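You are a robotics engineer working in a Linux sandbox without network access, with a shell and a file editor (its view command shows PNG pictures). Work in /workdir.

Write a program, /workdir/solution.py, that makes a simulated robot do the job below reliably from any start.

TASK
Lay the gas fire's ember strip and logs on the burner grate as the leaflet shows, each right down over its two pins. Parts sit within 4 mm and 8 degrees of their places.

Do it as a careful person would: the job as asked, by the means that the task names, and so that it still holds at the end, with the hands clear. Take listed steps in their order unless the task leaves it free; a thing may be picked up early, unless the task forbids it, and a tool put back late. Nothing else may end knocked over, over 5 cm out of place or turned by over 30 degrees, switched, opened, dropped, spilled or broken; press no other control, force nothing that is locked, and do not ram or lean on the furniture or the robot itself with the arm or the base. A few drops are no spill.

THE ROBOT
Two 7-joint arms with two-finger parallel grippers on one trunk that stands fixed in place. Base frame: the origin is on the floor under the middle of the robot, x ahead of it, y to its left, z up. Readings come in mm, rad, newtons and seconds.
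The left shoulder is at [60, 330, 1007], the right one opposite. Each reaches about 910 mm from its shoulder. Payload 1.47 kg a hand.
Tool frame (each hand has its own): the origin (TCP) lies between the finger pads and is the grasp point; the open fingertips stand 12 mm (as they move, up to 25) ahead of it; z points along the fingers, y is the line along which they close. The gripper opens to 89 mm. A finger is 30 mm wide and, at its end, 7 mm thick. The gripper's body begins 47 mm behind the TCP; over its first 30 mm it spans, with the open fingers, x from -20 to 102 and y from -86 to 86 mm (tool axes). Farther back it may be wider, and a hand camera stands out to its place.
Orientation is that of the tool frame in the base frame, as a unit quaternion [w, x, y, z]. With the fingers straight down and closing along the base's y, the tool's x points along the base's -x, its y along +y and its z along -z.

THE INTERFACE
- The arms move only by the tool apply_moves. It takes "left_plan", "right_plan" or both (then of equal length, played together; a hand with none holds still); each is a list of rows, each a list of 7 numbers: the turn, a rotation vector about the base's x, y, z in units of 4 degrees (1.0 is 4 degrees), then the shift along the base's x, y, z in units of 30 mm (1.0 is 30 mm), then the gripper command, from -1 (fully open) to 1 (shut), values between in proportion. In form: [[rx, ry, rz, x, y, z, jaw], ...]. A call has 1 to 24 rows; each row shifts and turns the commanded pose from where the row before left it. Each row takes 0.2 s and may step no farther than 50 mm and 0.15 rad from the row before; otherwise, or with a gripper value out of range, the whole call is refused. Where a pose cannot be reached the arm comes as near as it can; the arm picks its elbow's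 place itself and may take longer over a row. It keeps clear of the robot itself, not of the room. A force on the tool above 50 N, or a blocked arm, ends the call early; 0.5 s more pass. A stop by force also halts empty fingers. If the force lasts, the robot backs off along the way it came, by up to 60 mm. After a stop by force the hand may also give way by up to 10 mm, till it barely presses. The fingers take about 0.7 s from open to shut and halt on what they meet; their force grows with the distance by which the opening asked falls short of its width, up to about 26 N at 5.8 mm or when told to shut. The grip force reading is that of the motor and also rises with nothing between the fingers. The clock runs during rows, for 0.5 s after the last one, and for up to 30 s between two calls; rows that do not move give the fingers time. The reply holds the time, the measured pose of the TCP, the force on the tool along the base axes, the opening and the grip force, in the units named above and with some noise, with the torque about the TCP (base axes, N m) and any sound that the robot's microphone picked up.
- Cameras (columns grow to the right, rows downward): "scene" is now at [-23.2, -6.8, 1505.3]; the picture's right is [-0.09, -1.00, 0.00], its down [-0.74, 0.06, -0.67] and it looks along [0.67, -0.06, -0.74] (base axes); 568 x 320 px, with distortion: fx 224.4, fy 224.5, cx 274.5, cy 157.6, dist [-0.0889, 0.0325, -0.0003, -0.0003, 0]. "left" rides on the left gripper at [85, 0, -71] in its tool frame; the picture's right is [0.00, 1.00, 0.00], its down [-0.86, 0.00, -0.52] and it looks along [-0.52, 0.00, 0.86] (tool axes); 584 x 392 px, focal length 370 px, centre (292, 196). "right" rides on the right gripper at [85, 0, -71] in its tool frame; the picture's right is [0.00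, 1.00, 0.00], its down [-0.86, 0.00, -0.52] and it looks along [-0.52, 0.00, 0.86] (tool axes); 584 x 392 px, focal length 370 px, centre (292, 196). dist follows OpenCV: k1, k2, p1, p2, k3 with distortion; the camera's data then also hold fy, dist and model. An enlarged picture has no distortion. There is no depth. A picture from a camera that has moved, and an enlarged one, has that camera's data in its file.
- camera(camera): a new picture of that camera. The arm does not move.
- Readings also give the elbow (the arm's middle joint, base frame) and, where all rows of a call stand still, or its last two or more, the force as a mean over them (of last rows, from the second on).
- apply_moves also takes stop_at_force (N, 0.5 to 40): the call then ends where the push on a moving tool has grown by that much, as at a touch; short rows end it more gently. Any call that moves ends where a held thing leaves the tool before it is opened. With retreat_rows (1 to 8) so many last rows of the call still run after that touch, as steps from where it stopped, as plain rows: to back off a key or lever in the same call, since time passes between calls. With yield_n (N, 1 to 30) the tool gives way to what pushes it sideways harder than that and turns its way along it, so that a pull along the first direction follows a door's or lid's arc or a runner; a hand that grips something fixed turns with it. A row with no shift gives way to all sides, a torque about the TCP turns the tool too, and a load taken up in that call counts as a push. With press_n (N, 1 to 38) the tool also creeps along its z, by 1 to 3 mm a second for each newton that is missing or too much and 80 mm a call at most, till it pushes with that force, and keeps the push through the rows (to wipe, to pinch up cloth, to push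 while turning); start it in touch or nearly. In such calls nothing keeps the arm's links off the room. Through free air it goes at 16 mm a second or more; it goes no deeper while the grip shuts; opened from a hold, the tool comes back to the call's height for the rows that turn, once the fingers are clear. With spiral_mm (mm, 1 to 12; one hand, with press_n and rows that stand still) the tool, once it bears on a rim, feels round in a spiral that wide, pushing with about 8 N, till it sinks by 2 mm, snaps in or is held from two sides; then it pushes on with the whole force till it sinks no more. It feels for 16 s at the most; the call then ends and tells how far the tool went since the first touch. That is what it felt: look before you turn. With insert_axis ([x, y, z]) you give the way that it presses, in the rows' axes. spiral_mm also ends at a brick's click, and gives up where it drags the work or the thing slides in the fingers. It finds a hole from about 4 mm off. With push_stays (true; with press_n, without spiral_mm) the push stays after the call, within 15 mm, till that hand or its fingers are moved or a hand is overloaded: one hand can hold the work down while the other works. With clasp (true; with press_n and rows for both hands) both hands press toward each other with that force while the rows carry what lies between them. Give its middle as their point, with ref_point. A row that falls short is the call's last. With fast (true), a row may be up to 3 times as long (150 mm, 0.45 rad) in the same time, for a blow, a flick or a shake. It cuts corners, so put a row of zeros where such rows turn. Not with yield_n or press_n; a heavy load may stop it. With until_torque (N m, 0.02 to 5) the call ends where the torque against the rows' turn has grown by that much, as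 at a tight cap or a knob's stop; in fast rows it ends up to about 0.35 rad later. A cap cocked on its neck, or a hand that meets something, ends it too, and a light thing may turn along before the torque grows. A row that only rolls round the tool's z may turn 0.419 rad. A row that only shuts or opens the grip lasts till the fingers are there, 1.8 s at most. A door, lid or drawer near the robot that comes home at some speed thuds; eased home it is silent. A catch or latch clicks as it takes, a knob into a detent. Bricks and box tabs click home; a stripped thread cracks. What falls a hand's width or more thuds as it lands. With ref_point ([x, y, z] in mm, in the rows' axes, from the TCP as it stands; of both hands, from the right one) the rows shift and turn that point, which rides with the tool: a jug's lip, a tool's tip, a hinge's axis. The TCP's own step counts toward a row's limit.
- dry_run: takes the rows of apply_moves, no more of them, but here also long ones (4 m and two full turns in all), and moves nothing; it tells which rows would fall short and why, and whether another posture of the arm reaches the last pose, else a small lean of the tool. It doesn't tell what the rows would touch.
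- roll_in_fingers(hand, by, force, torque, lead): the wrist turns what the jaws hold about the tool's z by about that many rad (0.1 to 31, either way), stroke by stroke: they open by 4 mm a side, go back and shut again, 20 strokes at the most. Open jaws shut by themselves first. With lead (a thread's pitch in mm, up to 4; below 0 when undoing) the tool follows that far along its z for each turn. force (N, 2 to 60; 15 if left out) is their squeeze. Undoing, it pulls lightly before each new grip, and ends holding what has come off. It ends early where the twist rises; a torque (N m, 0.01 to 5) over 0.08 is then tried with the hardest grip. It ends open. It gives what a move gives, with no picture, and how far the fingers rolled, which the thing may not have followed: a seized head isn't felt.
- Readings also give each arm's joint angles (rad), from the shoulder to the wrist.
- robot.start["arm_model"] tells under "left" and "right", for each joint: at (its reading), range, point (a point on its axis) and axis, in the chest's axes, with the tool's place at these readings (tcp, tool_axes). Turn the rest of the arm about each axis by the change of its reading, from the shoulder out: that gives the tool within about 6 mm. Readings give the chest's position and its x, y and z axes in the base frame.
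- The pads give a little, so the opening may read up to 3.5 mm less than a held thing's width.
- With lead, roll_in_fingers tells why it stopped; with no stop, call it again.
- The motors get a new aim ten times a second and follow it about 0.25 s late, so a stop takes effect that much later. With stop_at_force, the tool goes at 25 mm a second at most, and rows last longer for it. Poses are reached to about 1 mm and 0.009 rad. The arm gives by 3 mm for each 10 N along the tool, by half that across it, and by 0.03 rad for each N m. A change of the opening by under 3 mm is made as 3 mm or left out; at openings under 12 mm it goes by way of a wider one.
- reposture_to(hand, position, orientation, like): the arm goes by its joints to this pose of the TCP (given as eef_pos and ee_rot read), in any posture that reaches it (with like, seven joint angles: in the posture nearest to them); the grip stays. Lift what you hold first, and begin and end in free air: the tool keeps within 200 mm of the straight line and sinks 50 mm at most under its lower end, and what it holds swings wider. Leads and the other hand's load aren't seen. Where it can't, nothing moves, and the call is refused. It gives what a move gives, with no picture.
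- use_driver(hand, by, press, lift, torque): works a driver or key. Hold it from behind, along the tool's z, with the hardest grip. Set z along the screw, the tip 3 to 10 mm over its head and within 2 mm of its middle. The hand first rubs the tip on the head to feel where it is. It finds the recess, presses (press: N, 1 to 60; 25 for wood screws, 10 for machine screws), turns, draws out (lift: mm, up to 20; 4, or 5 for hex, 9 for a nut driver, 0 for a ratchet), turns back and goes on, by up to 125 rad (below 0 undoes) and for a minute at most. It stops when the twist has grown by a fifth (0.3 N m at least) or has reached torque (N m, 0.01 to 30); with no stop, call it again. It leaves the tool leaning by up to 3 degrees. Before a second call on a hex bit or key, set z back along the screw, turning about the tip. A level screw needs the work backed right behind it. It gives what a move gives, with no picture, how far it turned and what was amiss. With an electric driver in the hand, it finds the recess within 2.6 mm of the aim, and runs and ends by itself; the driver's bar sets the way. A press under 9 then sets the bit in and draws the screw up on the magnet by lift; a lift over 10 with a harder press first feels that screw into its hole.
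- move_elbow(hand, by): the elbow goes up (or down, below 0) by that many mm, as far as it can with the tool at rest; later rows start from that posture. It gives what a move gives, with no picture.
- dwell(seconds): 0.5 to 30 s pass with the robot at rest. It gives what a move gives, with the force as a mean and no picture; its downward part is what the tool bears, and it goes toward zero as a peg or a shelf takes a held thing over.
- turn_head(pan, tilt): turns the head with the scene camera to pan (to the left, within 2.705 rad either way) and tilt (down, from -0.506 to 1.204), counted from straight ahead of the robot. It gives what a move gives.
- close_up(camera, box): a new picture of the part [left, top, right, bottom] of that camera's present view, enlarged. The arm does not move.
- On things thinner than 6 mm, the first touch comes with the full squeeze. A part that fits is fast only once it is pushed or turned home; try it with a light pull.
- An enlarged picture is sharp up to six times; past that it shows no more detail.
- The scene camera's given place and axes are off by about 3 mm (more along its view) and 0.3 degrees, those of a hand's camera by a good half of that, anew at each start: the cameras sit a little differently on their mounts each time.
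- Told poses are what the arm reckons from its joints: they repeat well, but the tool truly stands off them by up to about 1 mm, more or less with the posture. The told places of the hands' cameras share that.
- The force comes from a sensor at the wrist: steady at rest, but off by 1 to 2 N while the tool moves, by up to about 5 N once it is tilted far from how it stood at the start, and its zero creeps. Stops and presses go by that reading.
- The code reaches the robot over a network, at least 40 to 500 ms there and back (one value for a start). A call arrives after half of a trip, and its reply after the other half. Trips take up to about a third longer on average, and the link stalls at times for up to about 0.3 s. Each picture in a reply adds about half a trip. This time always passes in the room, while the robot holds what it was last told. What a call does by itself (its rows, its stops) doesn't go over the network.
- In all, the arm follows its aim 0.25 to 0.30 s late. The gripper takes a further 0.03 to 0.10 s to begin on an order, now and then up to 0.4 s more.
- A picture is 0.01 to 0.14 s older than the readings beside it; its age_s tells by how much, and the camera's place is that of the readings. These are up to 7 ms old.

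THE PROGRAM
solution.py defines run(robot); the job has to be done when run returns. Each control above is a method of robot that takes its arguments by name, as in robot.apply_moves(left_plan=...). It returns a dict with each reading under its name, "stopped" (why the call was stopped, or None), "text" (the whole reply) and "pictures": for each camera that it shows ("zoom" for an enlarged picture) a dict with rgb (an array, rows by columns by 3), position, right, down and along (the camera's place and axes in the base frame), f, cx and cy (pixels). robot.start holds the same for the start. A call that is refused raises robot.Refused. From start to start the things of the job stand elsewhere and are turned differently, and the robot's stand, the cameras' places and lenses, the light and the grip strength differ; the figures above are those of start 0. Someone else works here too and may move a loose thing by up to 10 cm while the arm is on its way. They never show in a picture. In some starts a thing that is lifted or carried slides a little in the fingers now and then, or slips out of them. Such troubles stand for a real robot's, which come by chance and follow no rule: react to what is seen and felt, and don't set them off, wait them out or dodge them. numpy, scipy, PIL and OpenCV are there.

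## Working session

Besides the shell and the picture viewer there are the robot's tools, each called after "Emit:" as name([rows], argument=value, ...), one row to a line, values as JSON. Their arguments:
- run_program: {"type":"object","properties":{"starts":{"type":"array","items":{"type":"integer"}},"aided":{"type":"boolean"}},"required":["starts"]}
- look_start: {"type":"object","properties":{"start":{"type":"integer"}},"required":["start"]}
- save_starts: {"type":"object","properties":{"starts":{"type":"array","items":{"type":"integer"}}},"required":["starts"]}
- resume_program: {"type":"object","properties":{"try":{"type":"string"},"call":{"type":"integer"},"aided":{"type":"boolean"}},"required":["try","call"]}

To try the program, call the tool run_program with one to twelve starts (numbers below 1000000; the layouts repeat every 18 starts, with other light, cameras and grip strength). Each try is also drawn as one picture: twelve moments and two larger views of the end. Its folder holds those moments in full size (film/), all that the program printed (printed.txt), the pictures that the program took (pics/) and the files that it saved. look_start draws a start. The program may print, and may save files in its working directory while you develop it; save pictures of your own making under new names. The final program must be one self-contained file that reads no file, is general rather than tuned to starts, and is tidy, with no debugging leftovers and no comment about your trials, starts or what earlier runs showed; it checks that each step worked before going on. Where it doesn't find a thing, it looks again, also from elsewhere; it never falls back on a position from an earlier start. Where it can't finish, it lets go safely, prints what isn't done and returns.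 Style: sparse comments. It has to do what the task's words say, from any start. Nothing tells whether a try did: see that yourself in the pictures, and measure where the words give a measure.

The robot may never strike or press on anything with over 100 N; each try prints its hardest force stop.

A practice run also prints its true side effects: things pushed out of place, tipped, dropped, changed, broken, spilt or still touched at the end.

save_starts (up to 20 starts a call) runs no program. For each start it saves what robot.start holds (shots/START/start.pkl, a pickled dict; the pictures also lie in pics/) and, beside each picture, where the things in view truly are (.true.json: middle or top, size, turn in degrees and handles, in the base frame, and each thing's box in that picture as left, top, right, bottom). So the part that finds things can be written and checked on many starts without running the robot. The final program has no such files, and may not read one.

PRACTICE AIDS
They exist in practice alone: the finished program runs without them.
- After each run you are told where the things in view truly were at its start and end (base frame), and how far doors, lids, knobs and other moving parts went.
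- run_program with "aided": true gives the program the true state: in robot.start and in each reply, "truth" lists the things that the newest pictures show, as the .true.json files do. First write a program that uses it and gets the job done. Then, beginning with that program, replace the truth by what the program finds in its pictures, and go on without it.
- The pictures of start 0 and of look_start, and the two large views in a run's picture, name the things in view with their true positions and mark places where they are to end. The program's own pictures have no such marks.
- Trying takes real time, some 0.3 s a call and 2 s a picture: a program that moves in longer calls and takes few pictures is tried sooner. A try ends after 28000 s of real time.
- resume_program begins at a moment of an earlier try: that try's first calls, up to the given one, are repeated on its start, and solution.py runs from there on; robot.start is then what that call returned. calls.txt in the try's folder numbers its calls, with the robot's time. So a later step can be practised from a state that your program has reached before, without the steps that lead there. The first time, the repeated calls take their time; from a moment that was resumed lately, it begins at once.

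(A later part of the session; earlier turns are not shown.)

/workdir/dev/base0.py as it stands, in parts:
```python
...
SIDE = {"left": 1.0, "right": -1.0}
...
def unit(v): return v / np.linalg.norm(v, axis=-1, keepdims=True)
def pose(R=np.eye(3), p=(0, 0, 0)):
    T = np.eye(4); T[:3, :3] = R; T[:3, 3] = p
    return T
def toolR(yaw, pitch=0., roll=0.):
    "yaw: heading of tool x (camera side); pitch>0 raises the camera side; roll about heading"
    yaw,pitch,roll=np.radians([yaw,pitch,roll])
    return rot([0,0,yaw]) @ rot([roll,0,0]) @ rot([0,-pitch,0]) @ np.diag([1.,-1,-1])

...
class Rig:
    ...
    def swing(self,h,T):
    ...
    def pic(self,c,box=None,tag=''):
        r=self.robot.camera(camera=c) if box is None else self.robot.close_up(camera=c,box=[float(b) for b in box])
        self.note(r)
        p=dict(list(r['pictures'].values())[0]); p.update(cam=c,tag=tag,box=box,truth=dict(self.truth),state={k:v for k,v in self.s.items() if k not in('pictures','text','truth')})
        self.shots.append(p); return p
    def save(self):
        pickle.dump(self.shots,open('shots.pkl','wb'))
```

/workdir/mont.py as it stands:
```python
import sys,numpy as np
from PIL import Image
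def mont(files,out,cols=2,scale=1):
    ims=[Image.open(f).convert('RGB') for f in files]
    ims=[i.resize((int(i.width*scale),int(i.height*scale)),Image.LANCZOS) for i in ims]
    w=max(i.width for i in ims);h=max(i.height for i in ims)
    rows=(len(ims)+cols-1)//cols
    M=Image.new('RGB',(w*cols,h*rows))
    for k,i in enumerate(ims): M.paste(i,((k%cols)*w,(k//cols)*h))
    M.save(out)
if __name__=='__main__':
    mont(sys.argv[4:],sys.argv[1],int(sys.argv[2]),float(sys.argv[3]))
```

Emit:
run_program(starts=[10], aided=true)

```text
start 10: the program ran to its end; ended at 189 s after 131 calls; force stops 0; side effects: none; picture: runs/005_start10/film.png
truly, at the start (base frame, mm): burner grate middle [696.0, -63.0, 778.0], turned -94.0 degrees; ember strip middle [699.0, 280.0, 751.0], turned 2.0 degrees; long oak log middle [742.0, 200.0, 773.0], turned -1.0 degrees; charred log middle [732.0, -601.0, 773.0], turned -87.0 degrees; split log middle [647.0, -314.0, 773.0], turned -1.0 degrees; birch log middle [665.0, -411.0, 767.0], turned -1.0 degrees; grey log middle [656.0, 377.0, 767.0], turned 23.0 degrees; thin branch middle [878.0, -445.0, 753.0], turned 97.0 degrees
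truly, at the end (base frame, mm): burner grate middle [696.0, -63.0, 778.0], turned -94.0 degrees; ember strip middle [699.0, 280.0, 751.0], turned 2.0 degrees; long oak log middle [742.0, 200.0, 773.0], turned -1.0 degrees; charred log middle [732.0, -601.0, 773.0], turned -87.0 degrees; split log middle [648.0, -313.0, 773.0], turned -1.0 degrees; birch log middle [668.0, -413.0, 767.0], turned -1.0 degrees; grey log middle [656.0, 377.0, 767.0], turned 23.0 degrees; thin branch middle [878.0, -445.0, 753.0], turned 97.0 degrees
 right t 170.0 [666.1, -414.7, 773.1] [-0.101, 0.995, -0.008, 0.004] F [0.0, -0.4, 0.0] [-0.1, -0.39, 0.16] [0.05, 0.0, 0.01] open 51.2 0.1 q [-0.267, 0.738, 0.084, 1.562, 0.187, 0.883, -0.309] None []
line right t 171.3 [665.6, -429.4, 840.7] [-0.105, 0.994, -0.008, -0.001] F [-0.2, -0.3, 0.1] None [0.04, -0.01, 0.01] open 51.2 0.0 q [-0.291, 0.649, 0.08, 1.499, 0.182, 1.049, -0.305] None []
BEFORE {'name': 'birch log', 'centre': [667.0, -412.0, 767.0], 'size': [165.0, 39.0, 55.0], 'yaw': -1.0, 'tilt': 0, 'foot_top_z': [740.0, 795.0]}
birch log 0 22 depth 1.429366686504781
line right t 173.4 [667.2, -419.6, 847.7] [-0.192, 0.981, -0.007, 0.002] F [0.1, -0.6, 0.0] None [0.08, 0.02, 0.02] open 51.2 0.1 q [-0.38, 0.686, 0.147, 1.443, 0.312, 1.133, -0.398] None []
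line right t 175.4 [666.4, -433.7, 808.7] [-0.192, 0.981, -0.011, 0.002] F [-0.2, -0.3, 0.5] None [0.01, -0.01, 0.01] open 51.2 0.1 q [-0.394, 0.75, 0.14, 1.447, 0.316, 1.073, -0.433] None []
line right t 177.7 [667.0, -419.9, 777.5] [-0.192, 0.981, -0.006, 0.002] F [0.3, -0.6, 0.4] None [0.04, 0.05, 0.04] open 51.2 0.0 q [-0.375, 0.794, 0.147, 1.471, 0.319, 1.005, -0.445] None []
line right t 179.4 [666.7, -420.4, 777.5] [-0.191, 0.982, -0.007, 0.002] F [0.3, -0.2, 0.4] [-0.05, -0.44, 0.54] [-0.02, -0.04, 0.02] open 40.3 27.6 q [-0.375, 0.792, 0.145, 1.475, 0.319, 1.004, -0.443] None []
line right t 182.3 [667.5, -419.8, 802.5] [-0.19, 0.982, -0.007, 0.001] F [0.0, -0.5, -0.6] [-0.07, -0.33, -0.66] [0.03, 0.02, 0.02] open 40.3 27.3 q [-0.375, 0.752, 0.145, 1.468, 0.314, 1.047, -0.426] None []
HELD {'name': 'birch log', 'centre': [668.0, -412.0, 792.0], 'size': [165.0, 39.0, 55.0], 'yaw': -1.0, 'tilt': 0, 'foot_top_z': [765.0, 820.0]}
line right t 184.8 [667.1, -420.8, 777.5] [-0.19, 0.982, -0.011, 0.002] F [0.3, -0.4, -0.7] None [0.03, 0.06, 0.03] open 40.3 28.0 q [-0.375, 0.791, 0.143, 1.475, 0.319, 1.0, -0.436] None []
line right t 186.3 [667.0, -420.8, 776.5] [-0.191, 0.982, -0.011, 0.002] F [0.0, -0.5, 0.4] [-0.03, -0.52, 0.63] [0.04, 0.01, 0.02] open 50.7 0.0 q [-0.375, 0.794, 0.145, 1.475, 0.321, 0.998, -0.438] None []
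line right t 188.5 [666.0, -446.2, 841.4] [-0.191, 0.982, -0.011, 0.002] F [-0.4, -0.7, 0.1] None [0.09, -0.05, -0.01] open 50.7 0.0 q [-0.41, 0.717, 0.134, 1.405, 0.307, 1.152, -0.426] None []
BEFORE {'name': 'birch log', 'centre': [668.0, -413.0, 767.0], 'size': [165.0, 39.0, 55.0], 'yaw': -1.0, 'tilt': 0, 'foot_top_z': [740.0, 795.0]}
birch log 0 32 depth -4.389345491664841
```

```bash
cd /workdir; head -22 runs/005_start10/printed.txt | cut -c1-260; grep -B1 -E "HELD|depth" runs/005_start10/printed.txt | grep -v '^--' | sed -e "s/'size.*'yaw'/yaw/" -e 's/ q \[.*//' | cut -c1-200; python3 mont.py pics/m.png 4 0.75 runs/005_start10/pics/*_scene.png $(ls runs/005_start10/pics/*_right.png | tail -n +8 | head -18)
```

```text
swing [-0.56 -0.35 -0.02  2.34 -0.03  0.97  0.13] 0.0 2.3s left t 4.1 [400.1, 559.7, 1000.1] [-0.031, 0.936, 0.342, 0.081] F [0.1, -0.3, 0.0] None [0.04, 0.03, 0.01] open 88.8 0.0 q [-0.524, -0.349, -0.054, 2.342, -0.052, 0.977, 0.148] None []
swing [-0.56 -0.35 -0.02  2.34 -0.03  0.97  0.13] 0.0 2.3s right t 8.2 [400.2, -560.0, 1000.1] [0.03, 0.935, -0.342, 0.084] F [0.1, -0.3, 0.4] None [0.05, 0.02, -0.01] open 88.8 0.0 q [-0.538, -0.353, -0.044, 2.347, -0.042, 0.97, 0.143] None []
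swing [ 0.03  0.26 -0.    2.03 -0.02  0.49  0.04] 0.0 1.6s right t 11.4 [650.1, -315.3, 900.1] [0.002, 0.985, 0.001, 0.174] F [0.0, 0.0, -0.1] None [-0.02, -0.03, -0.02] open 88.8 0.1 q [0.028, 0.264, -0.002, 2.035, -0.024, 0.494, 0.045] None []
line right t 13.7 [650.3, -314.0, 900.1] [0.002, 0.985, 0.001, 0.174] F [-0.1, -0.2, 0.5] [0.03, -0.05, 0.25] [0.02, -0.01, -0.01] open 88.8 0.1 q [0.031, 0.264, -0.002, 2.035, -0.026, 0.494, 0.049] None []
line right t 15.0 [650.3, -314.2, 900.1] [0.002, 0.985, 0.001, 0.174] F [0.2, 0.0, 0.4] [0.04, -0.1, 0.32] [-0.02, 0.02, -0.02] open 88.8 0.0 q [0.031, 0.264, -0.002, 2.035, -0.026, 0.494, 0.049] None []
line right t 16.3 [650.3, -314.2, 900.1] [0.002, 0.985, 0.001, 0.174] F [0.0, 0.0, 0.4] [0.04, -0.12, 0.35] [-0.01, -0.01, -0.02] open 88.8 0.3 q [0.031, 0.264, -0.002, 2.035, -0.026, 0.494, 0.049] None []
tiny right t 17.4 [650.3, -314.2, 900.1] [0.002, 0.985, 0.001, 0.174] F [-0.1, 0.0, 0.2] None [0.0, -0.03, -0.02] open 88.8 0.2 q [0.03, 0.264, -0.002, 2.035, -0.026, 0.494, 0.049] None []
tiny right t 18.6 [650.3, -314.2, 900.1] [0.002, 0.985, 0.001, 0.174] F [-0.1, -0.2, 0.4] None [0.01, -0.01, -0.01] open 88.8 0.0 q [0.031, 0.264, -0.002, 2.035, -0.026, 0.494, 0.049] None []
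tiny right t 19.7 [651.4, -314.1, 900.1] [0.002, 0.985, 0.001, 0.174] F [0.0, -0.1, 0.4] None [0.01, -0.02, -0.01] open 88.8 0.1 q [0.031, 0.267, -0.002, 2.03, -0.024, 0.494, 0.049] None []
tiny right t 20.8 [651.3, -314.1, 900.2] [0.002, 0.985, 0.001, 0.174] F [-0.1, -0.3, 0.5] None [0.03, -0.02, -0.01] open 88.8 0.1 q [0.031, 0.267, -0.002, 2.03, -0.026, 0.494, 0.049] None []
big right t 22.8 [651.0, -270.3, 900.2] [0.001, 0.985, 0.001, 0.174] F [0.0, -0.1, -0.1] None [0.0, -0.03, -0.02] open 88.8 0.1 q [0.108, 0.276, 0.0, 2.016, -0.08, 0.503, 0.171] None []
big right t 24.8 [651.1, -312.9, 900.1] [0.002, 0.985, 0.001, 0.174] F [0.2, -0.2, 0.2] None [0.01, 0.01, -0.01] open 88.8 0.1 q [0.033, 0.267, -0.002, 2.032, -0.028, 0.494, 0.051] None []
[ 706.7 -312.9  995.7] [-0.1925 -0.0017 -0.9813]
[ 706.7 -312.9  995.7] [-0.1926 -0.0017 -0.9813]
[ 706.7 -312.9  995.7] [-0.1925 -0.0017 -0.9813]
big right t 27.7 [651.0, -269.4, 899.9] [0.002, 0.985, -0.001, 0.174] F [-0.1, -0.8, 0.4] None [0.07, -0.04, 0.02] open 88.8 0.0 q [0.112, 0.278, -0.002, 2.016, -0.086, 0.504, 0.18] None []
big right t 29.1 [650.6, -313.8, 900.1] [0.002, 0.985, 0.0, 0.174] F [0.2, -0.3, 0.3] None [0.02, 0.0, -0.01] open 88.8 0.0 q [0.031, 0.267, -0.002, 2.032, -0.026, 0.494, 0.051] None []
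[ 706.5 -312.5  995.8] [-0.1924 -0.0018 -0.9813]
[ 706.6 -312.5  995.7] [-0.1925 -0.0017 -0.9813]
[ 706.5 -312.5  995.7] [-0.1926 -0.0017 -0.9813]
line right t 32.9 [650.7, -313.8, 900.1] [0.002, 0.985, 0.0, 0.174] F [0.0, -0.2, 0.4] [0.12, -0.17, 0.18] [0.03, -0.02, -0.01] open 88.8 0.0 q [0.03, 0.267, 0.0, 2.032, -0.026, 0.494, 0.049] None []
BEFORE {'name': 'split log', 'centre': [647.0, -314.0, 773.0], 'size': [190.0, 47.0, 67.0], 'yaw': -1.0, 'tilt': 0, 'foot_top_z': [740.0, 807.0]}
BEFORE {'name': 'split log', 'centre': [647.0, -314.0, 773.0], yaw: -1.0, 'tilt': 0, 'foot_top_z': [740.0, 807.0]}
split log 0 0 depth 10
line right t 45.6 [647.0, -314.4, 799.6] [0.0, 1.0, -0.008, -0.002] F [0.3, -0.1, -1.9] [-0.1, -0.2, -1.74] [0.01, 0.04, -0.01] open 47.3 27.5
HELD {'name': 'split log', 'centre': [648.0, -314.0, 797.0], yaw: 0.0, 'tilt': 0, 'foot_top_z': [763.0, 831.0]}
BEFORE {'name': 'split log', 'centre': [648.0, -314.0, 773.0], yaw: -1.0, 'tilt': 0, 'foot_top_z': [740.0, 807.0]}
split log 25 0 depth 10
line right t 62.4 [642.3, -314.1, 799.6] [0.005, 0.976, -0.009, 0.216] F [0.1, -0.1, -1.7] [0.1, -0.25, -1.65] [0.01, 0.0, -0.01] open 47.3 27.5
HELD {'name': 'split log', 'centre': [647.0, -314.0, 799.0], yaw: -1.0, 'tilt': 0, 'foot_top_z': [765.0, 833.0]}
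BEFORE {'name': 'split log', 'centre': [647.0, -314.0, 773.0], yaw: -1.0, 'tilt': 0, 'foot_top_z': [740.0, 807.0]}
split log 0 12 depth 10
line right t 80.8 [646.9, -311.1, 800.4] [0.105, 0.994, -0.008, -0.002] F [-0.2, -0.1, -2.0] [0.04, -0.13, -1.77] [0.01, -0.04, -0.01] open 48.7 27.6
HELD {'name': 'split log', 'centre': [648.0, -314.0, 798.0], yaw: 0.0, 'tilt': 0, 'foot_top_z': [765.0, 832.0]}
BEFORE {'name': 'split log', 'centre': [648.0, -314.0, 773.0], yaw: -1.0, 'tilt': 0, 'foot_top_z': [740.0, 807.0]}
split log 0 22 depth 6.2844702392296545
line right t 97.1 [648.1, -307.9, 802.9] [0.19, 0.982, -0.011, -0.003] F [0.4, 0.1, -1.8] [0.12, -0.06, -1.87] [0.02, 0.04, -0.05] open 50.1 27.7
HELD {'name': 'split log', 'centre': [648.0, -314.0, 797.0], yaw: -1.0, 'tilt': 0, 'foot_top_z': [763.0, 831.0]}
BEFORE {'name': 'split log', 'centre': [649.0, -314.0, 773.0], yaw: -1.0, 'tilt': 0, 'foot_top_z': [740.0, 807.0]}
split log 0 32 depth 0.18624752087042812
line right t 113.2 [649.5, -302.0, 806.7] [0.275, 0.961, -0.006, -0.003] F [0.1, 0.1, -1.8] [-0.01, 0.06, -1.58] [0.02, 0.01, -0.05] open 50.7 28.5
HELD {'name': 'split log', 'centre': [649.0, -313.0, 797.0], yaw: -1.0, 'tilt': 0, 'foot_top_z': [764.0, 831.0]}
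BEFORE {'name': 'birch log', 'centre': [665.0, -411.0, 767.0], yaw: -1.0, 'tilt': 0, 'foot_top_z': [740.0, 795.0]}
birch log 0 0 depth 10
line right t 132.1 [665.5, -411.0, 795.1] [0.0, 1.0, -0.012, 0.0] F [0.3, -0.2, -0.6] [0.22, -0.29, -0.63] [0.02, 0.05, 0.0] open 39.2 28.2
HELD {'name': 'birch log', 'centre': [666.0, -411.0, 792.0], yaw: -1.0, 'tilt': 0, 'foot_top_z': [764.0, 820.0]}
BEFORE {'name': 'birch log', 'centre': [665.0, -411.0, 767.0], yaw: -1.0, 'tilt': 0, 'foot_top_z': [740.0, 795.0]}
birch log 25 0 depth 7.900987033668659
line right t 149.7 [658.2, -410.8, 795.2] [0.003, 0.976, -0.006, 0.219] F [0.4, -0.5, -1.0] [0.19, -0.44, -0.87] [0.07, 0.03, 0.01] open 39.2 27.9
HELD {'name': 'birch log', 'centre': [666.0, -411.0, 792.0], yaw: -1.0, 'tilt': 1, 'foot_top_z': [764.0, 820.0]}
BEFORE {'name': 'birch log', 'centre': [666.0, -411.0, 767.0], yaw: -1.0, 'tilt': 0, 'foot_top_z': [740.0, 795.0]}
birch log 0 12 depth 6.893509776402176
line right t 166.0 [665.9, -414.7, 797.2] [-0.105, 0.994, -0.012, 0.001] F [-0.1, -0.4, -1.0] [-0.01, -0.47, -0.74] [0.06, 0.0, 0.01] open 40.3 27.8
HELD {'name': 'birch log', 'centre': [667.0, -412.0, 794.0], yaw: -1.0, 'tilt': 0, 'foot_top_z': [766.0, 822.0]}
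BEFORE {'name': 'birch log', 'centre': [667.0, -412.0, 767.0], yaw: -1.0, 'tilt': 0, 'foot_top_z': [740.0, 795.0]}
birch log 0 22 depth 1.429366686504781
line right t 182.3 [667.5, -419.8, 802.5] [-0.19, 0.982, -0.007, 0.001] F [0.0, -0.5, -0.6] [-0.07, -0.33, -0.66] [0.03, 0.02, 0.02] open 40.3 27.3
HELD {'name': 'birch log', 'centre': [668.0, -412.0, 792.0], yaw: -1.0, 'tilt': 0, 'foot_top_z': [765.0, 820.0]}
BEFORE {'name': 'birch log', 'centre': [668.0, -413.0, 767.0], yaw: -1.0, 'tilt': 0, 'foot_top_z': [740.0, 795.0]}
birch log 0 32 depth -4.389345491664841
```

View /workdir/pics/m.png

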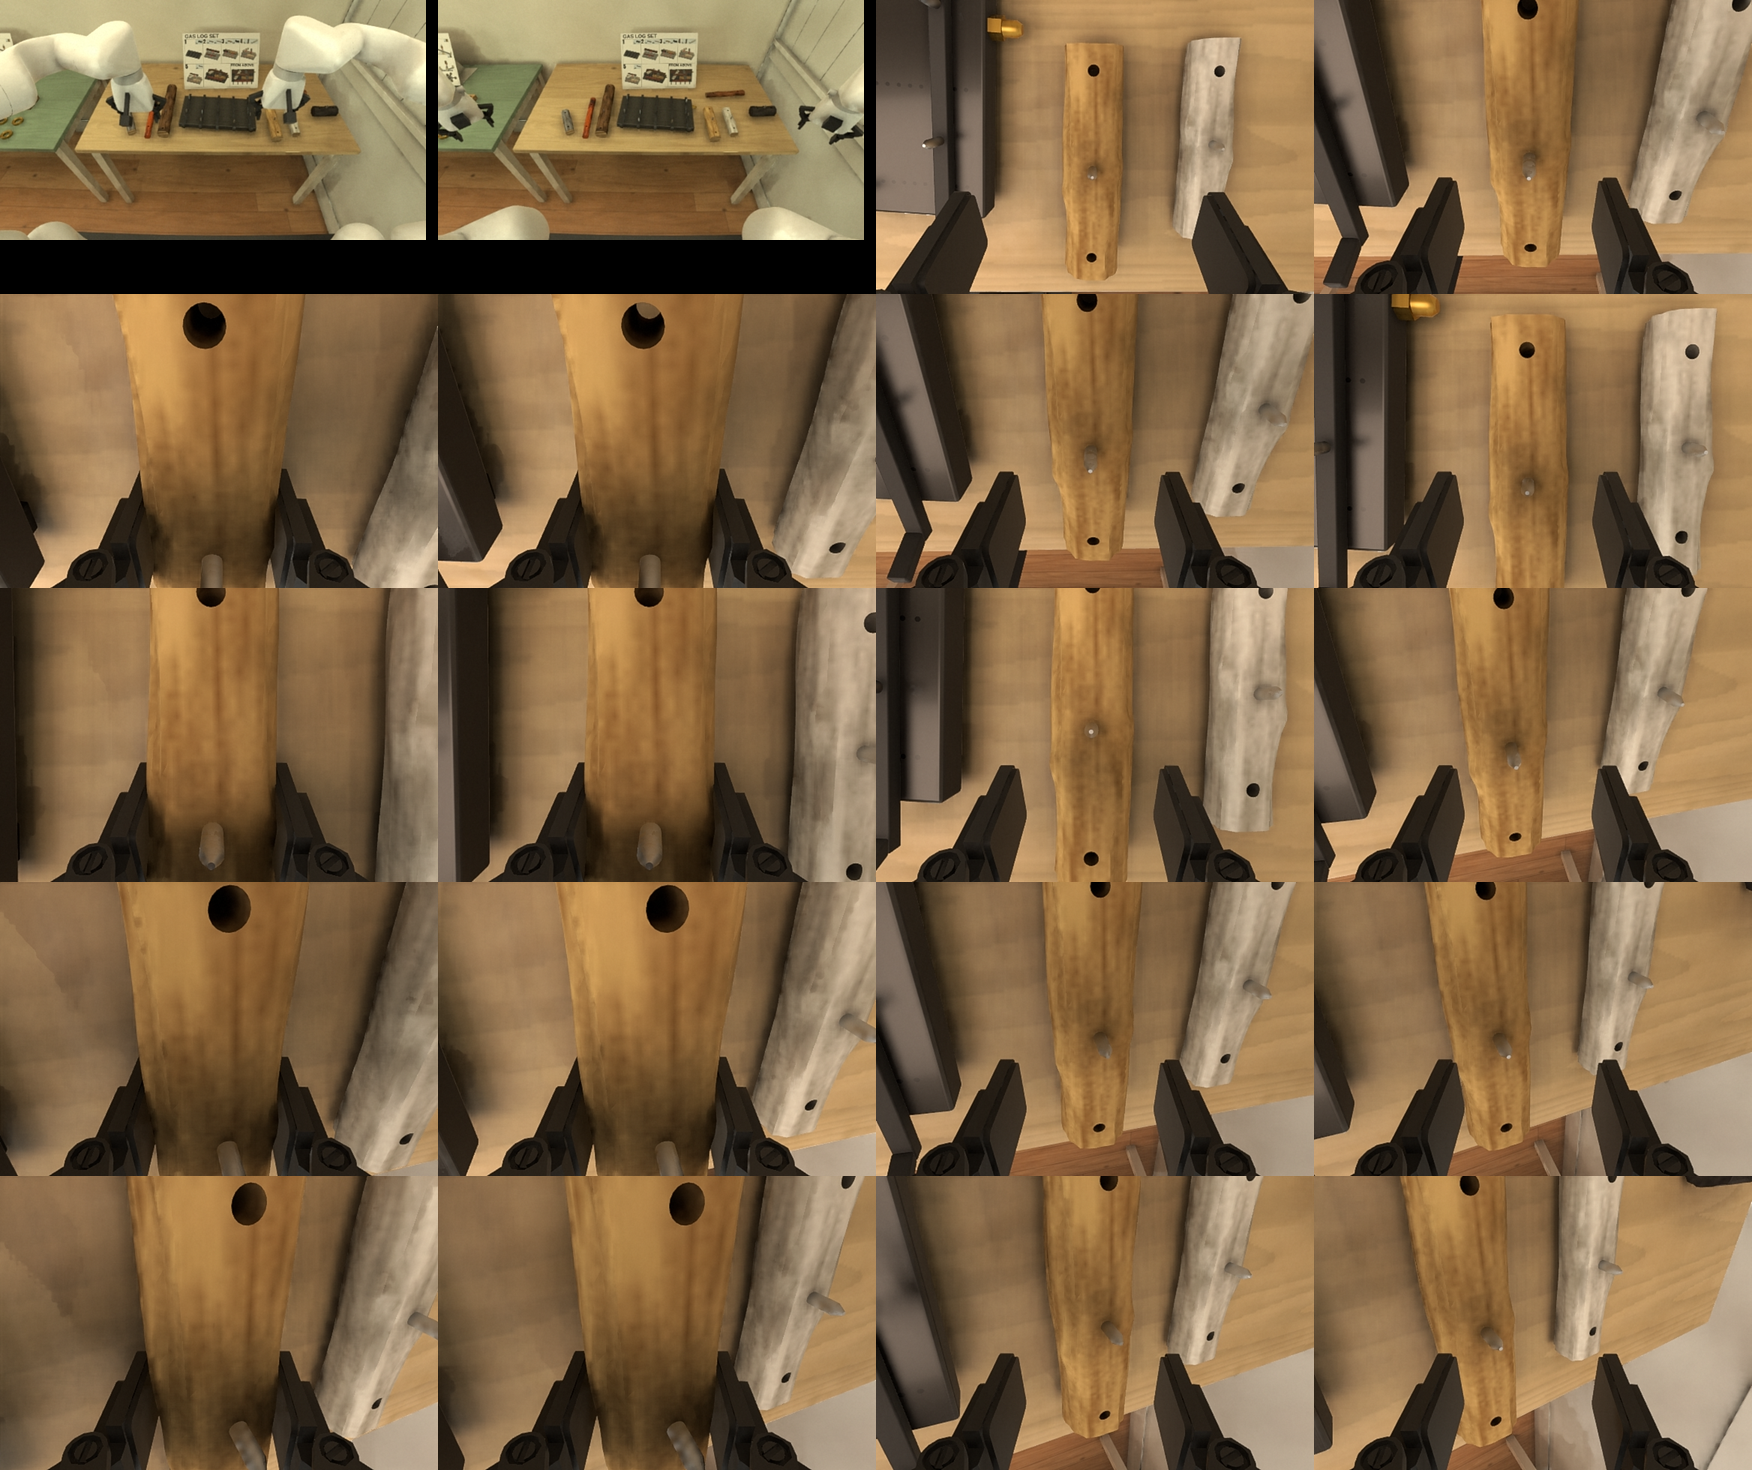

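```bash
cd /workdir; cat >> dev/base0.py <<'EOF'

CAM=np.array([85.,0,-71]); LOOK=np.array([-.5175,0,.8557])
def project(p,X):
    d=np.asarray(X,float)-p['position']; z=d@p['along']
    x,y=d@p['right']/z,d@p['down']/z
    if 'dist' in p:
        r=x*x+y*y; k=1+p['dist'][0]*r+p['dist'][1]*r*r; x,y=x*k,y*k
    return np.stack([p['cx']+p['f']*x,p['cy']+p.get('fy',p['f'])*y],-1)
def viewpose(target,dist,yaw,pitch,roll=0):
    R=toolR(yaw,pitch,roll); l=unit(np.array([-.40,0,.92]))
    return pose(R,np.array(target)-R@(CAM+l*dist))
def zoom_at(g,c,ref,X,mm,tag=''):
    u=project(ref,X); s=ref['f']*mm/((np.array(X)-ref['position'])@ref['along'])/2
    H,W=ref['rgb'].shape[:2]
    if not(0<u[0]<W and 0<u[1]<H): print('out of view',tag); return
    try: return g.pic(c,[max(0,u[0]-s*W/H),max(0,u[1]-s),min(W,u[0]+s*W/H),min(H,u[1]+s)],tag)
    except g.robot.Refused as e: print('refused',e)
EOF
cat > dev/e2.py <<'EOF'
HOLE={'ember strip':(75,22),'long oak log':(150,45),'charred log':(37.5,45),'split log':(75,45),'birch log':(57,33),'grey log':(48,33),'thin branch':(71,26)}
def run(robot):
    g=Rig(robot)
    park={h:pose(toolR(SIDE[h]*40,10),[400,SIDE[h]*560,1000]) for h in SIDE}
    for h in SIDE: g.swing(h,park[h])
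    ref=g.pic('scene')
    def holes(n):
        t=g.truth[n]; a=np.radians(t['yaw']); d,z=HOLE[n]
        return [np.array([t['centre'][0]+s*d*np.cos(a),t['centre'][1]+s*d*np.sin(a),740+z]) for s in(-1,1)]
    G=np.array(g.truth['burner grate']['centre'])
    zoom_at(g,'scene',ref,G,260,'grate')
    for n in HOLE:
        for i,X in enumerate(holes(n)): zoom_at(g,'scene',ref,X,150,f'{n}/{i}')
    for h,names in (('right',['split log','birch log','charred log','thin branch']),('left',['long oak log','ember strip','grey log'])):
        s=SIDE[h]
        for yaw,pitch,roll,d in [(-s*10,24,0,350),(-s*30,55,0,330),(-s*80,35,-s*15,380),(0,30,s*25,330),(-s*170,-5,0,380)]:
            if g.swing(h,viewpose(G,d,yaw,pitch,roll*-1 if abs(yaw)==80 else roll)):
                g.s=robot.dwell(seconds=.5)
                ref=g.pic(h,tag='grate')
                for b in ([0,0,292,196],[292,0,584,196],[0,130,292,326],[292,130,584,326]): g.pic(h,b,'grate')
        C=np.mean([g.truth[n]['centre'] for n in names],0)
        for yaw,pitch,roll,d in [(0,30,0,380),(0,55,0,350),(80,30,-25,400),(-80,30,25,400),(-s*150,5,0,420)]:
            if g.swing(h,viewpose(C,d,yaw,pitch,roll)):
                g.s=robot.dwell(seconds=.5)
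                ref=g.pic(h,tag='parts')
                for n in names:
                    for i,X in enumerate(holes(n)): zoom_at(g,h,ref,X,60,f'{n}/{i}')
        g.swing(h,park[h])
    g.save()
EOF
cat dev/base0.py dev/e2.py > solution.py
python3 -c "
import pickle,numpy as np
from scipy.spatial.transform import Rotation as R
for s in range(18):
    d=pickle.load(open(f'shots/{s}/start.pkl','rb')); o=[]
    for h in ('left','right'):
        w,x,y,z=d[h+'_ee_rot'];M=R.from_quat([x,y,z,w]).as_matrix();p=d['pictures'][h]
        o+=[(M.T@(p['position']-d[h+'_eef_pos'])).round(1),(M.T@p['along']).round(3), np.round(d[h+'_eef_pos'])]
    print(s,*o)
    for h in ('left','right'):
        if abs(d[h+'_eef_pos'][1])>400: print('    ',d[h+'_ee_rot'],d[h+'_joint angles'])
"
```

```text
0 [ 84.7  -0.4 -70. ] [-0.517 -0.001  0.856] [ 432.  165. 1067.] [ 84.9  -0.3 -70.5] [-0.518 -0.001  0.856] [ 404. -225. 1052.]
1 [ 85.3   0.5 -70.5] [-0.518 -0.002  0.855] [ 376.  110. 1087.] [ 85.1   0.1 -70.8] [-0.518 -0.001  0.856] [ 400. -232. 1102.]
2 [ 85.6   0.5 -70.2] [-0.517 -0.001  0.856] [ 442.  135. 1018.] [ 85.1   0.2 -70.7] [-0.517  0.002  0.856] [ 415. -206. 1066.]
3 [ 85.6  -0.2 -70.2] [-0.518  0.001  0.856] [ 449.  112. 1051.] [ 85.2   0.2 -70.8] [-0.518  0.001  0.855] [ 456. -206. 1011.]
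4 [ 84.9  -0.4 -70.2] [-0.517  0.     0.856] [ 416.  203. 1054.] [ 85.1  -0.4 -70.9] [-0.517  0.     0.856] [ 418. -197. 1075.]
5 [ 85.5  -0.2 -70.1] [-0.518 -0.001  0.856] [ 447.  120. 1058.] [ 85.3   0.  -70.6] [-0.518 -0.001  0.855] [ 355. -164. 1101.]
6 [ 84.5   0.1 -70.3] [-0.517  0.001  0.856] [ 425.  181. 1078.] [ 85.2   0.1 -70.8] [-0.518 -0.001  0.855] [ 410. -216. 1056.]
7 [ 84.5  -0.5 -70.5] [-0.517 -0.     0.856] [ 355.  600. 1086.] [ 84.8  -0.4 -70.7] [-0.518  0.001  0.856] [ 519. -242. 1000.]
     [0.0, 0.001, 1.0, 0.0] [-0.911, -0.267, 0.145, 1.972, 0.038, 1.435, 2.363]
8 [ 84.8   0.1 -70.2] [-0.519 -0.001  0.855] [ 414.  208. 1070.] [ 85.2  -0.1 -70.5] [-0.518  0.     0.855] [ 384.  -74. 1108.]
9 [ 85.4  -0.9 -70.1] [-0.516  0.001  0.856] [ 457.  661. 1085.] [ 85.2  -0.2 -70.8] [-0.516  0.001  0.856] [ 364. -145. 1104.]
     [0.0, 0.0, 1.0, 0.0] [-0.639, 0.134, -0.061, 1.541, 0.009, 1.466, 2.442]
10 [ 85.   -0.5 -70.3] [-0.516  0.002  0.856] [ 416.  203. 1046.] [ 85.1  -0.2 -71.1] [-0.516  0.001  0.856] [ 418. -198. 1058.]
11 [ 84.7   0.7 -70.2] [-0.516 -0.001  0.857] [ 374.  578. 1075.] [ 84.9   0.5 -70.8] [-0.517  0.     0.856] [ 458. -266. 1005.]
     [0.0, 0.0, 1.0, 0.0] [-0.639, -0.265, -0.026, 2.005, -0.007, 1.403, 2.478]
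12 [ 84.9  -0.4 -70. ] [-0.516 -0.002  0.857] [ 425.  182. 1010.] [ 85.1  -0.1 -70.9] [-0.515 -0.002  0.857] [ 415. -206. 1036.]
13 [ 85.5   0.3 -70.1] [-0.518 -0.001  0.855] [ 388.   56. 1091.] [ 85.1   0.2 -70.4] [-0.518 -0.002  0.856] [ 407. -220. 1065.]
14 [ 85.6  -0.1 -70. ] [-0.518 -0.001  0.855] [ 408.  219. 1086.] [ 85.3   0.2 -70.6] [-0.517 -0.001  0.856] [ 425. -182. 1077.]
15 [ 84.4  -0.  -70. ] [-0.518 -0.     0.856] [ 376.  576. 1086.] [ 84.7  -0.1 -71. ] [-0.518  0.     0.856] [ 385. -257. 1108.]
     [0.0, 0.0, 1.0, -0.001] [-0.85, -0.265, 0.161, 1.97, 0.044, 1.436, 2.442]
16 [ 85.2   0.6 -70.1] [-0.518  0.     0.856] [ 459.  203. 1055.] [ 85.    0.2 -70.6] [-0.518 -0.001  0.855] [ 347. -609. 1044.]
     [0.0, 0.0, 1.0, 0.0] [-0.932, -0.269, 0.141, 2.096, 0.038, 1.312, 2.337]
17 [ 84.6  -0.8 -70.2] [-0.516  0.001  0.857] [ 425.  184. 1075.] [ 85.3  -0.3 -71. ] [-0.515  0.001  0.857] [ 419. -197. 1052.]
```

Emit:
run_program(starts=[10], aided=true)

```text
start 10: the program ran to its end; ended at 175 s after 164 calls; force stops 0; side effects: none; picture: runs/006_start10/film.png
truly, at the start (base frame, mm): burner grate middle [696.0, -63.0, 778.0], turned -94.0 degrees; ember strip middle [699.0, 280.0, 751.0], turned 2.0 degrees; long oak log middle [742.0, 200.0, 773.0], turned -1.0 degrees; charred log middle [732.0, -601.0, 773.0], turned -87.0 degrees; split log middle [647.0, -314.0, 773.0], turned -1.0 degrees; birch log middle [665.0, -411.0, 767.0], turned -1.0 degrees; grey log middle [656.0, 377.0, 767.0], turned 23.0 degrees; thin branch middle [878.0, -445.0, 753.0], turned 97.0 degrees
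truly, at the end (base frame, mm): burner grate middle [696.0, -63.0, 778.0], turned -94.0 degrees; ember strip middle [699.0, 280.0, 751.0], turned 2.0 degrees; long oak log middle [742.0, 200.0, 773.0], turned -1.0 degrees; charred log middle [732.0, -601.0, 773.0], turned -87.0 degrees; split log middle [647.0, -314.0, 773.0], turned -1.0 degrees; birch log middle [665.0, -411.0, 767.0], turned -1.0 degrees; grey log middle [656.0, 377.0, 767.0], turned 23.0 degrees; thin branch middle [878.0, -445.0, 753.0], turned 97.0 degrees
.038, 2.347, -0.037, 0.969, 0.134] None []
swing [ 0.66  0.5  -0.04  1.32 -0.2   0.95  0.54] 0.0 1.4s left t 107.2 [644.4, -55.4, 1028.7] [0.018, 0.975, -0.087, 0.206] F [0.0, -0.4, 0.3] None [0.05, 0.03, 0.05] open 88.8 0.1 q [0.653, 0.504, -0.028, 1.318, -0.204, 0.951, 0.541] None []
swing [ 0.62  0.17 -0.01  2.45  0.17 -0.44 -0.1 ] 0.0 1.4s left t 114.2 [554.5, 18.8, 949.0] [0.12, 0.856, -0.23, 0.447] F [0.2, -0.1, 0.5] None [0.08, 0.07, 0.07] open 88.8 0.1 q [0.623, 0.173, -0.01, 2.449, 0.168, -0.445, -0.098] None []
swing [ 0.34  0.16  0.09  1.87  0.61  0.65 -1.47] 0.0 1.4s left t 121.3 [610.3, 28.1, 1034.7] [0.098, 0.699, -0.638, 0.309] F [0.1, -0.3, 0.1] None [0.08, -0.01, 0.04] open 88.8 0.0 q [0.284, 0.161, 0.141, 1.869, 0.6, 0.644, -1.463] None []
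refused it found no way there; nothing moved [ 0.95  1.31 -0.49  0.5  -0.19  1.71  0.67] 139.37518181527594
refused it found no way there; nothing moved [ 0.68  0.96 -0.04  0.5  -0.03  1.77 -2.32] 139.3513405302138
swing [ 0.08 -0.07  0.01  2.12 -0.08  0.57  0.15] 0.0 1.3s left t 129.5 [617.5, 285.9, 1036.9] [0.001, 0.966, 0.0, 0.257] F [-0.1, -0.2, 0.4] None [0.04, 0.04, 0.06] open 88.8 0.1 q [0.171, -0.072, -0.08, 2.122, -0.087, 0.574, 0.148] None []
out of view long oak log/1
swing [ 0.17 -0.15  0.09  2.83  0.43 -0.52 -0.21] 0.0 1.1s left t 136.7 [525.5, 285.4, 951.7] [0.0, 0.887, 0.001, 0.461] F [0.2, 0.0, 0.1] None [0.01, 0.06, 0.07] open 88.8 0.0 q [0.147, -0.155, 0.122, 2.833, 0.433, -0.515, -0.209] None []
out of view long oak log/1
swing [ 0.38 -0.07  0.05  2.09 -0.76  0.99  2.33] 0.0 1.9s left t 145.7 [562.2, 225.3, 1029.2] [-0.003, 0.686, 0.649, 0.328] F [-0.1, -0.3, 0.2] None [-0.01, 0.06, 0.04] open 88.8 0.0 q [0.22, -0.073, 0.202, 2.094, -0.745, 0.983, 2.321] None []
swing [-0.13 -0.17 -0.08  2.22  0.74  0.83 -2.17] 0.0 2.8s left t 157.3 [562.5, 346.2, 1029.7] [0.002, 0.687, -0.649, 0.327] F [-0.1, -0.1, 0.7] None [0.09, 0.01, 0.05] open 88.8 0.0 q [-0.089, -0.173, -0.117, 2.22, 0.735, 0.826, -2.161] None []
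swing [ 0.09  0.58  0.01  0.89  0.04  1.74 -2.51] 0.0 1.6s left t 165.5 [651.2, 258.5, 1083.3] [-0.041, -0.258, 0.965, -0.01] F [-0.2, 0.0, 0.7] None [0.01, -0.04, -0.01] open 88.8 0.0 q [0.101, 0.572, -0.003, 0.902, 0.051, 1.735, -2.515] None []
swing [-0.56 -0.35 -0.02  2.34 -0.03  0.97  0.13] 0.0 1.9s left t 174.9 [400.1, 560.2, 1000.3] [-0.031, 0.936, 0.342, 0.083] F [0.2, -0.1, 0.5] None [0.0, 0.06, 0.0] open 88.8 0.1 q [-0.546, -0.351, -0.035, 2.346, -0.042, 0.97, 0.141] None []
```

```bash
cd /workdir; grep -E "refused|out of" runs/006_start10/printed.txt | cut -c1-150; cat > dev/util.py <<'EOF'
import numpy as np, pickle, cv2
from PIL import Image
def sheet(ims,out='pics/m.png',cols=4,scale=1.,labels=None):
    ims=[cv2.resize(np.ascontiguousarray(i),None,fx=scale,fy=scale,interpolation=cv2.INTER_AREA if scale<1 else cv2.INTER_CUBIC) for i in ims]
    ims=[np.dstack([i]*3) if i.ndim==2 else i for i in ims]
    h=max(i.shape[0] for i in ims);w=max(i.shape[1] for i in ims); rows=-(-len(ims)//cols)
    M=np.zeros((rows*h,cols*w,3),np.uint8)
    for k,i in enumerate(ims):
        y,x=k//cols*h,k%cols*w; M[y:y+i.shape[0],x:x+i.shape[1]]=np.clip(i,0,255)
        if labels: cv2.putText(M,str(labels[k]),(x+2,y+12),0,.42,(0,255,255),1,cv2.LINE_AA)
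    Image.fromarray(M).save(out)
def load(run): return pickle.load(open(f'/workdir/runs/{run}/shots.pkl','rb'))
EOF
cd /workdir; python3 -c "
import sys; sys.path.insert(0,'dev')
from util import *
S=load('006_start10')
ims=[s for s in S if s['box'] is None and s['cam']!='scene']
sheet([s['rgb'] for s in ims][:16],cols=4,scale=.75)
"
```

```text
out of view thin branch/0
out of view charred log/1
refused it found no way there; nothing moved [-0.15  1.01  0.03  0.5   0.01  2.13 -2.75] 187.9458265264969
refused it found no way there; nothing moved [ 0.95  1.31 -0.49  0.5  -0.19  1.71  0.67] 139.37518181527594
refused it found no way there; nothing moved [ 0.68  0.96 -0.04  0.5  -0.03  1.77 -2.32] 139.3513405302138
out of view long oak log/1
out of view long oak log/1
```

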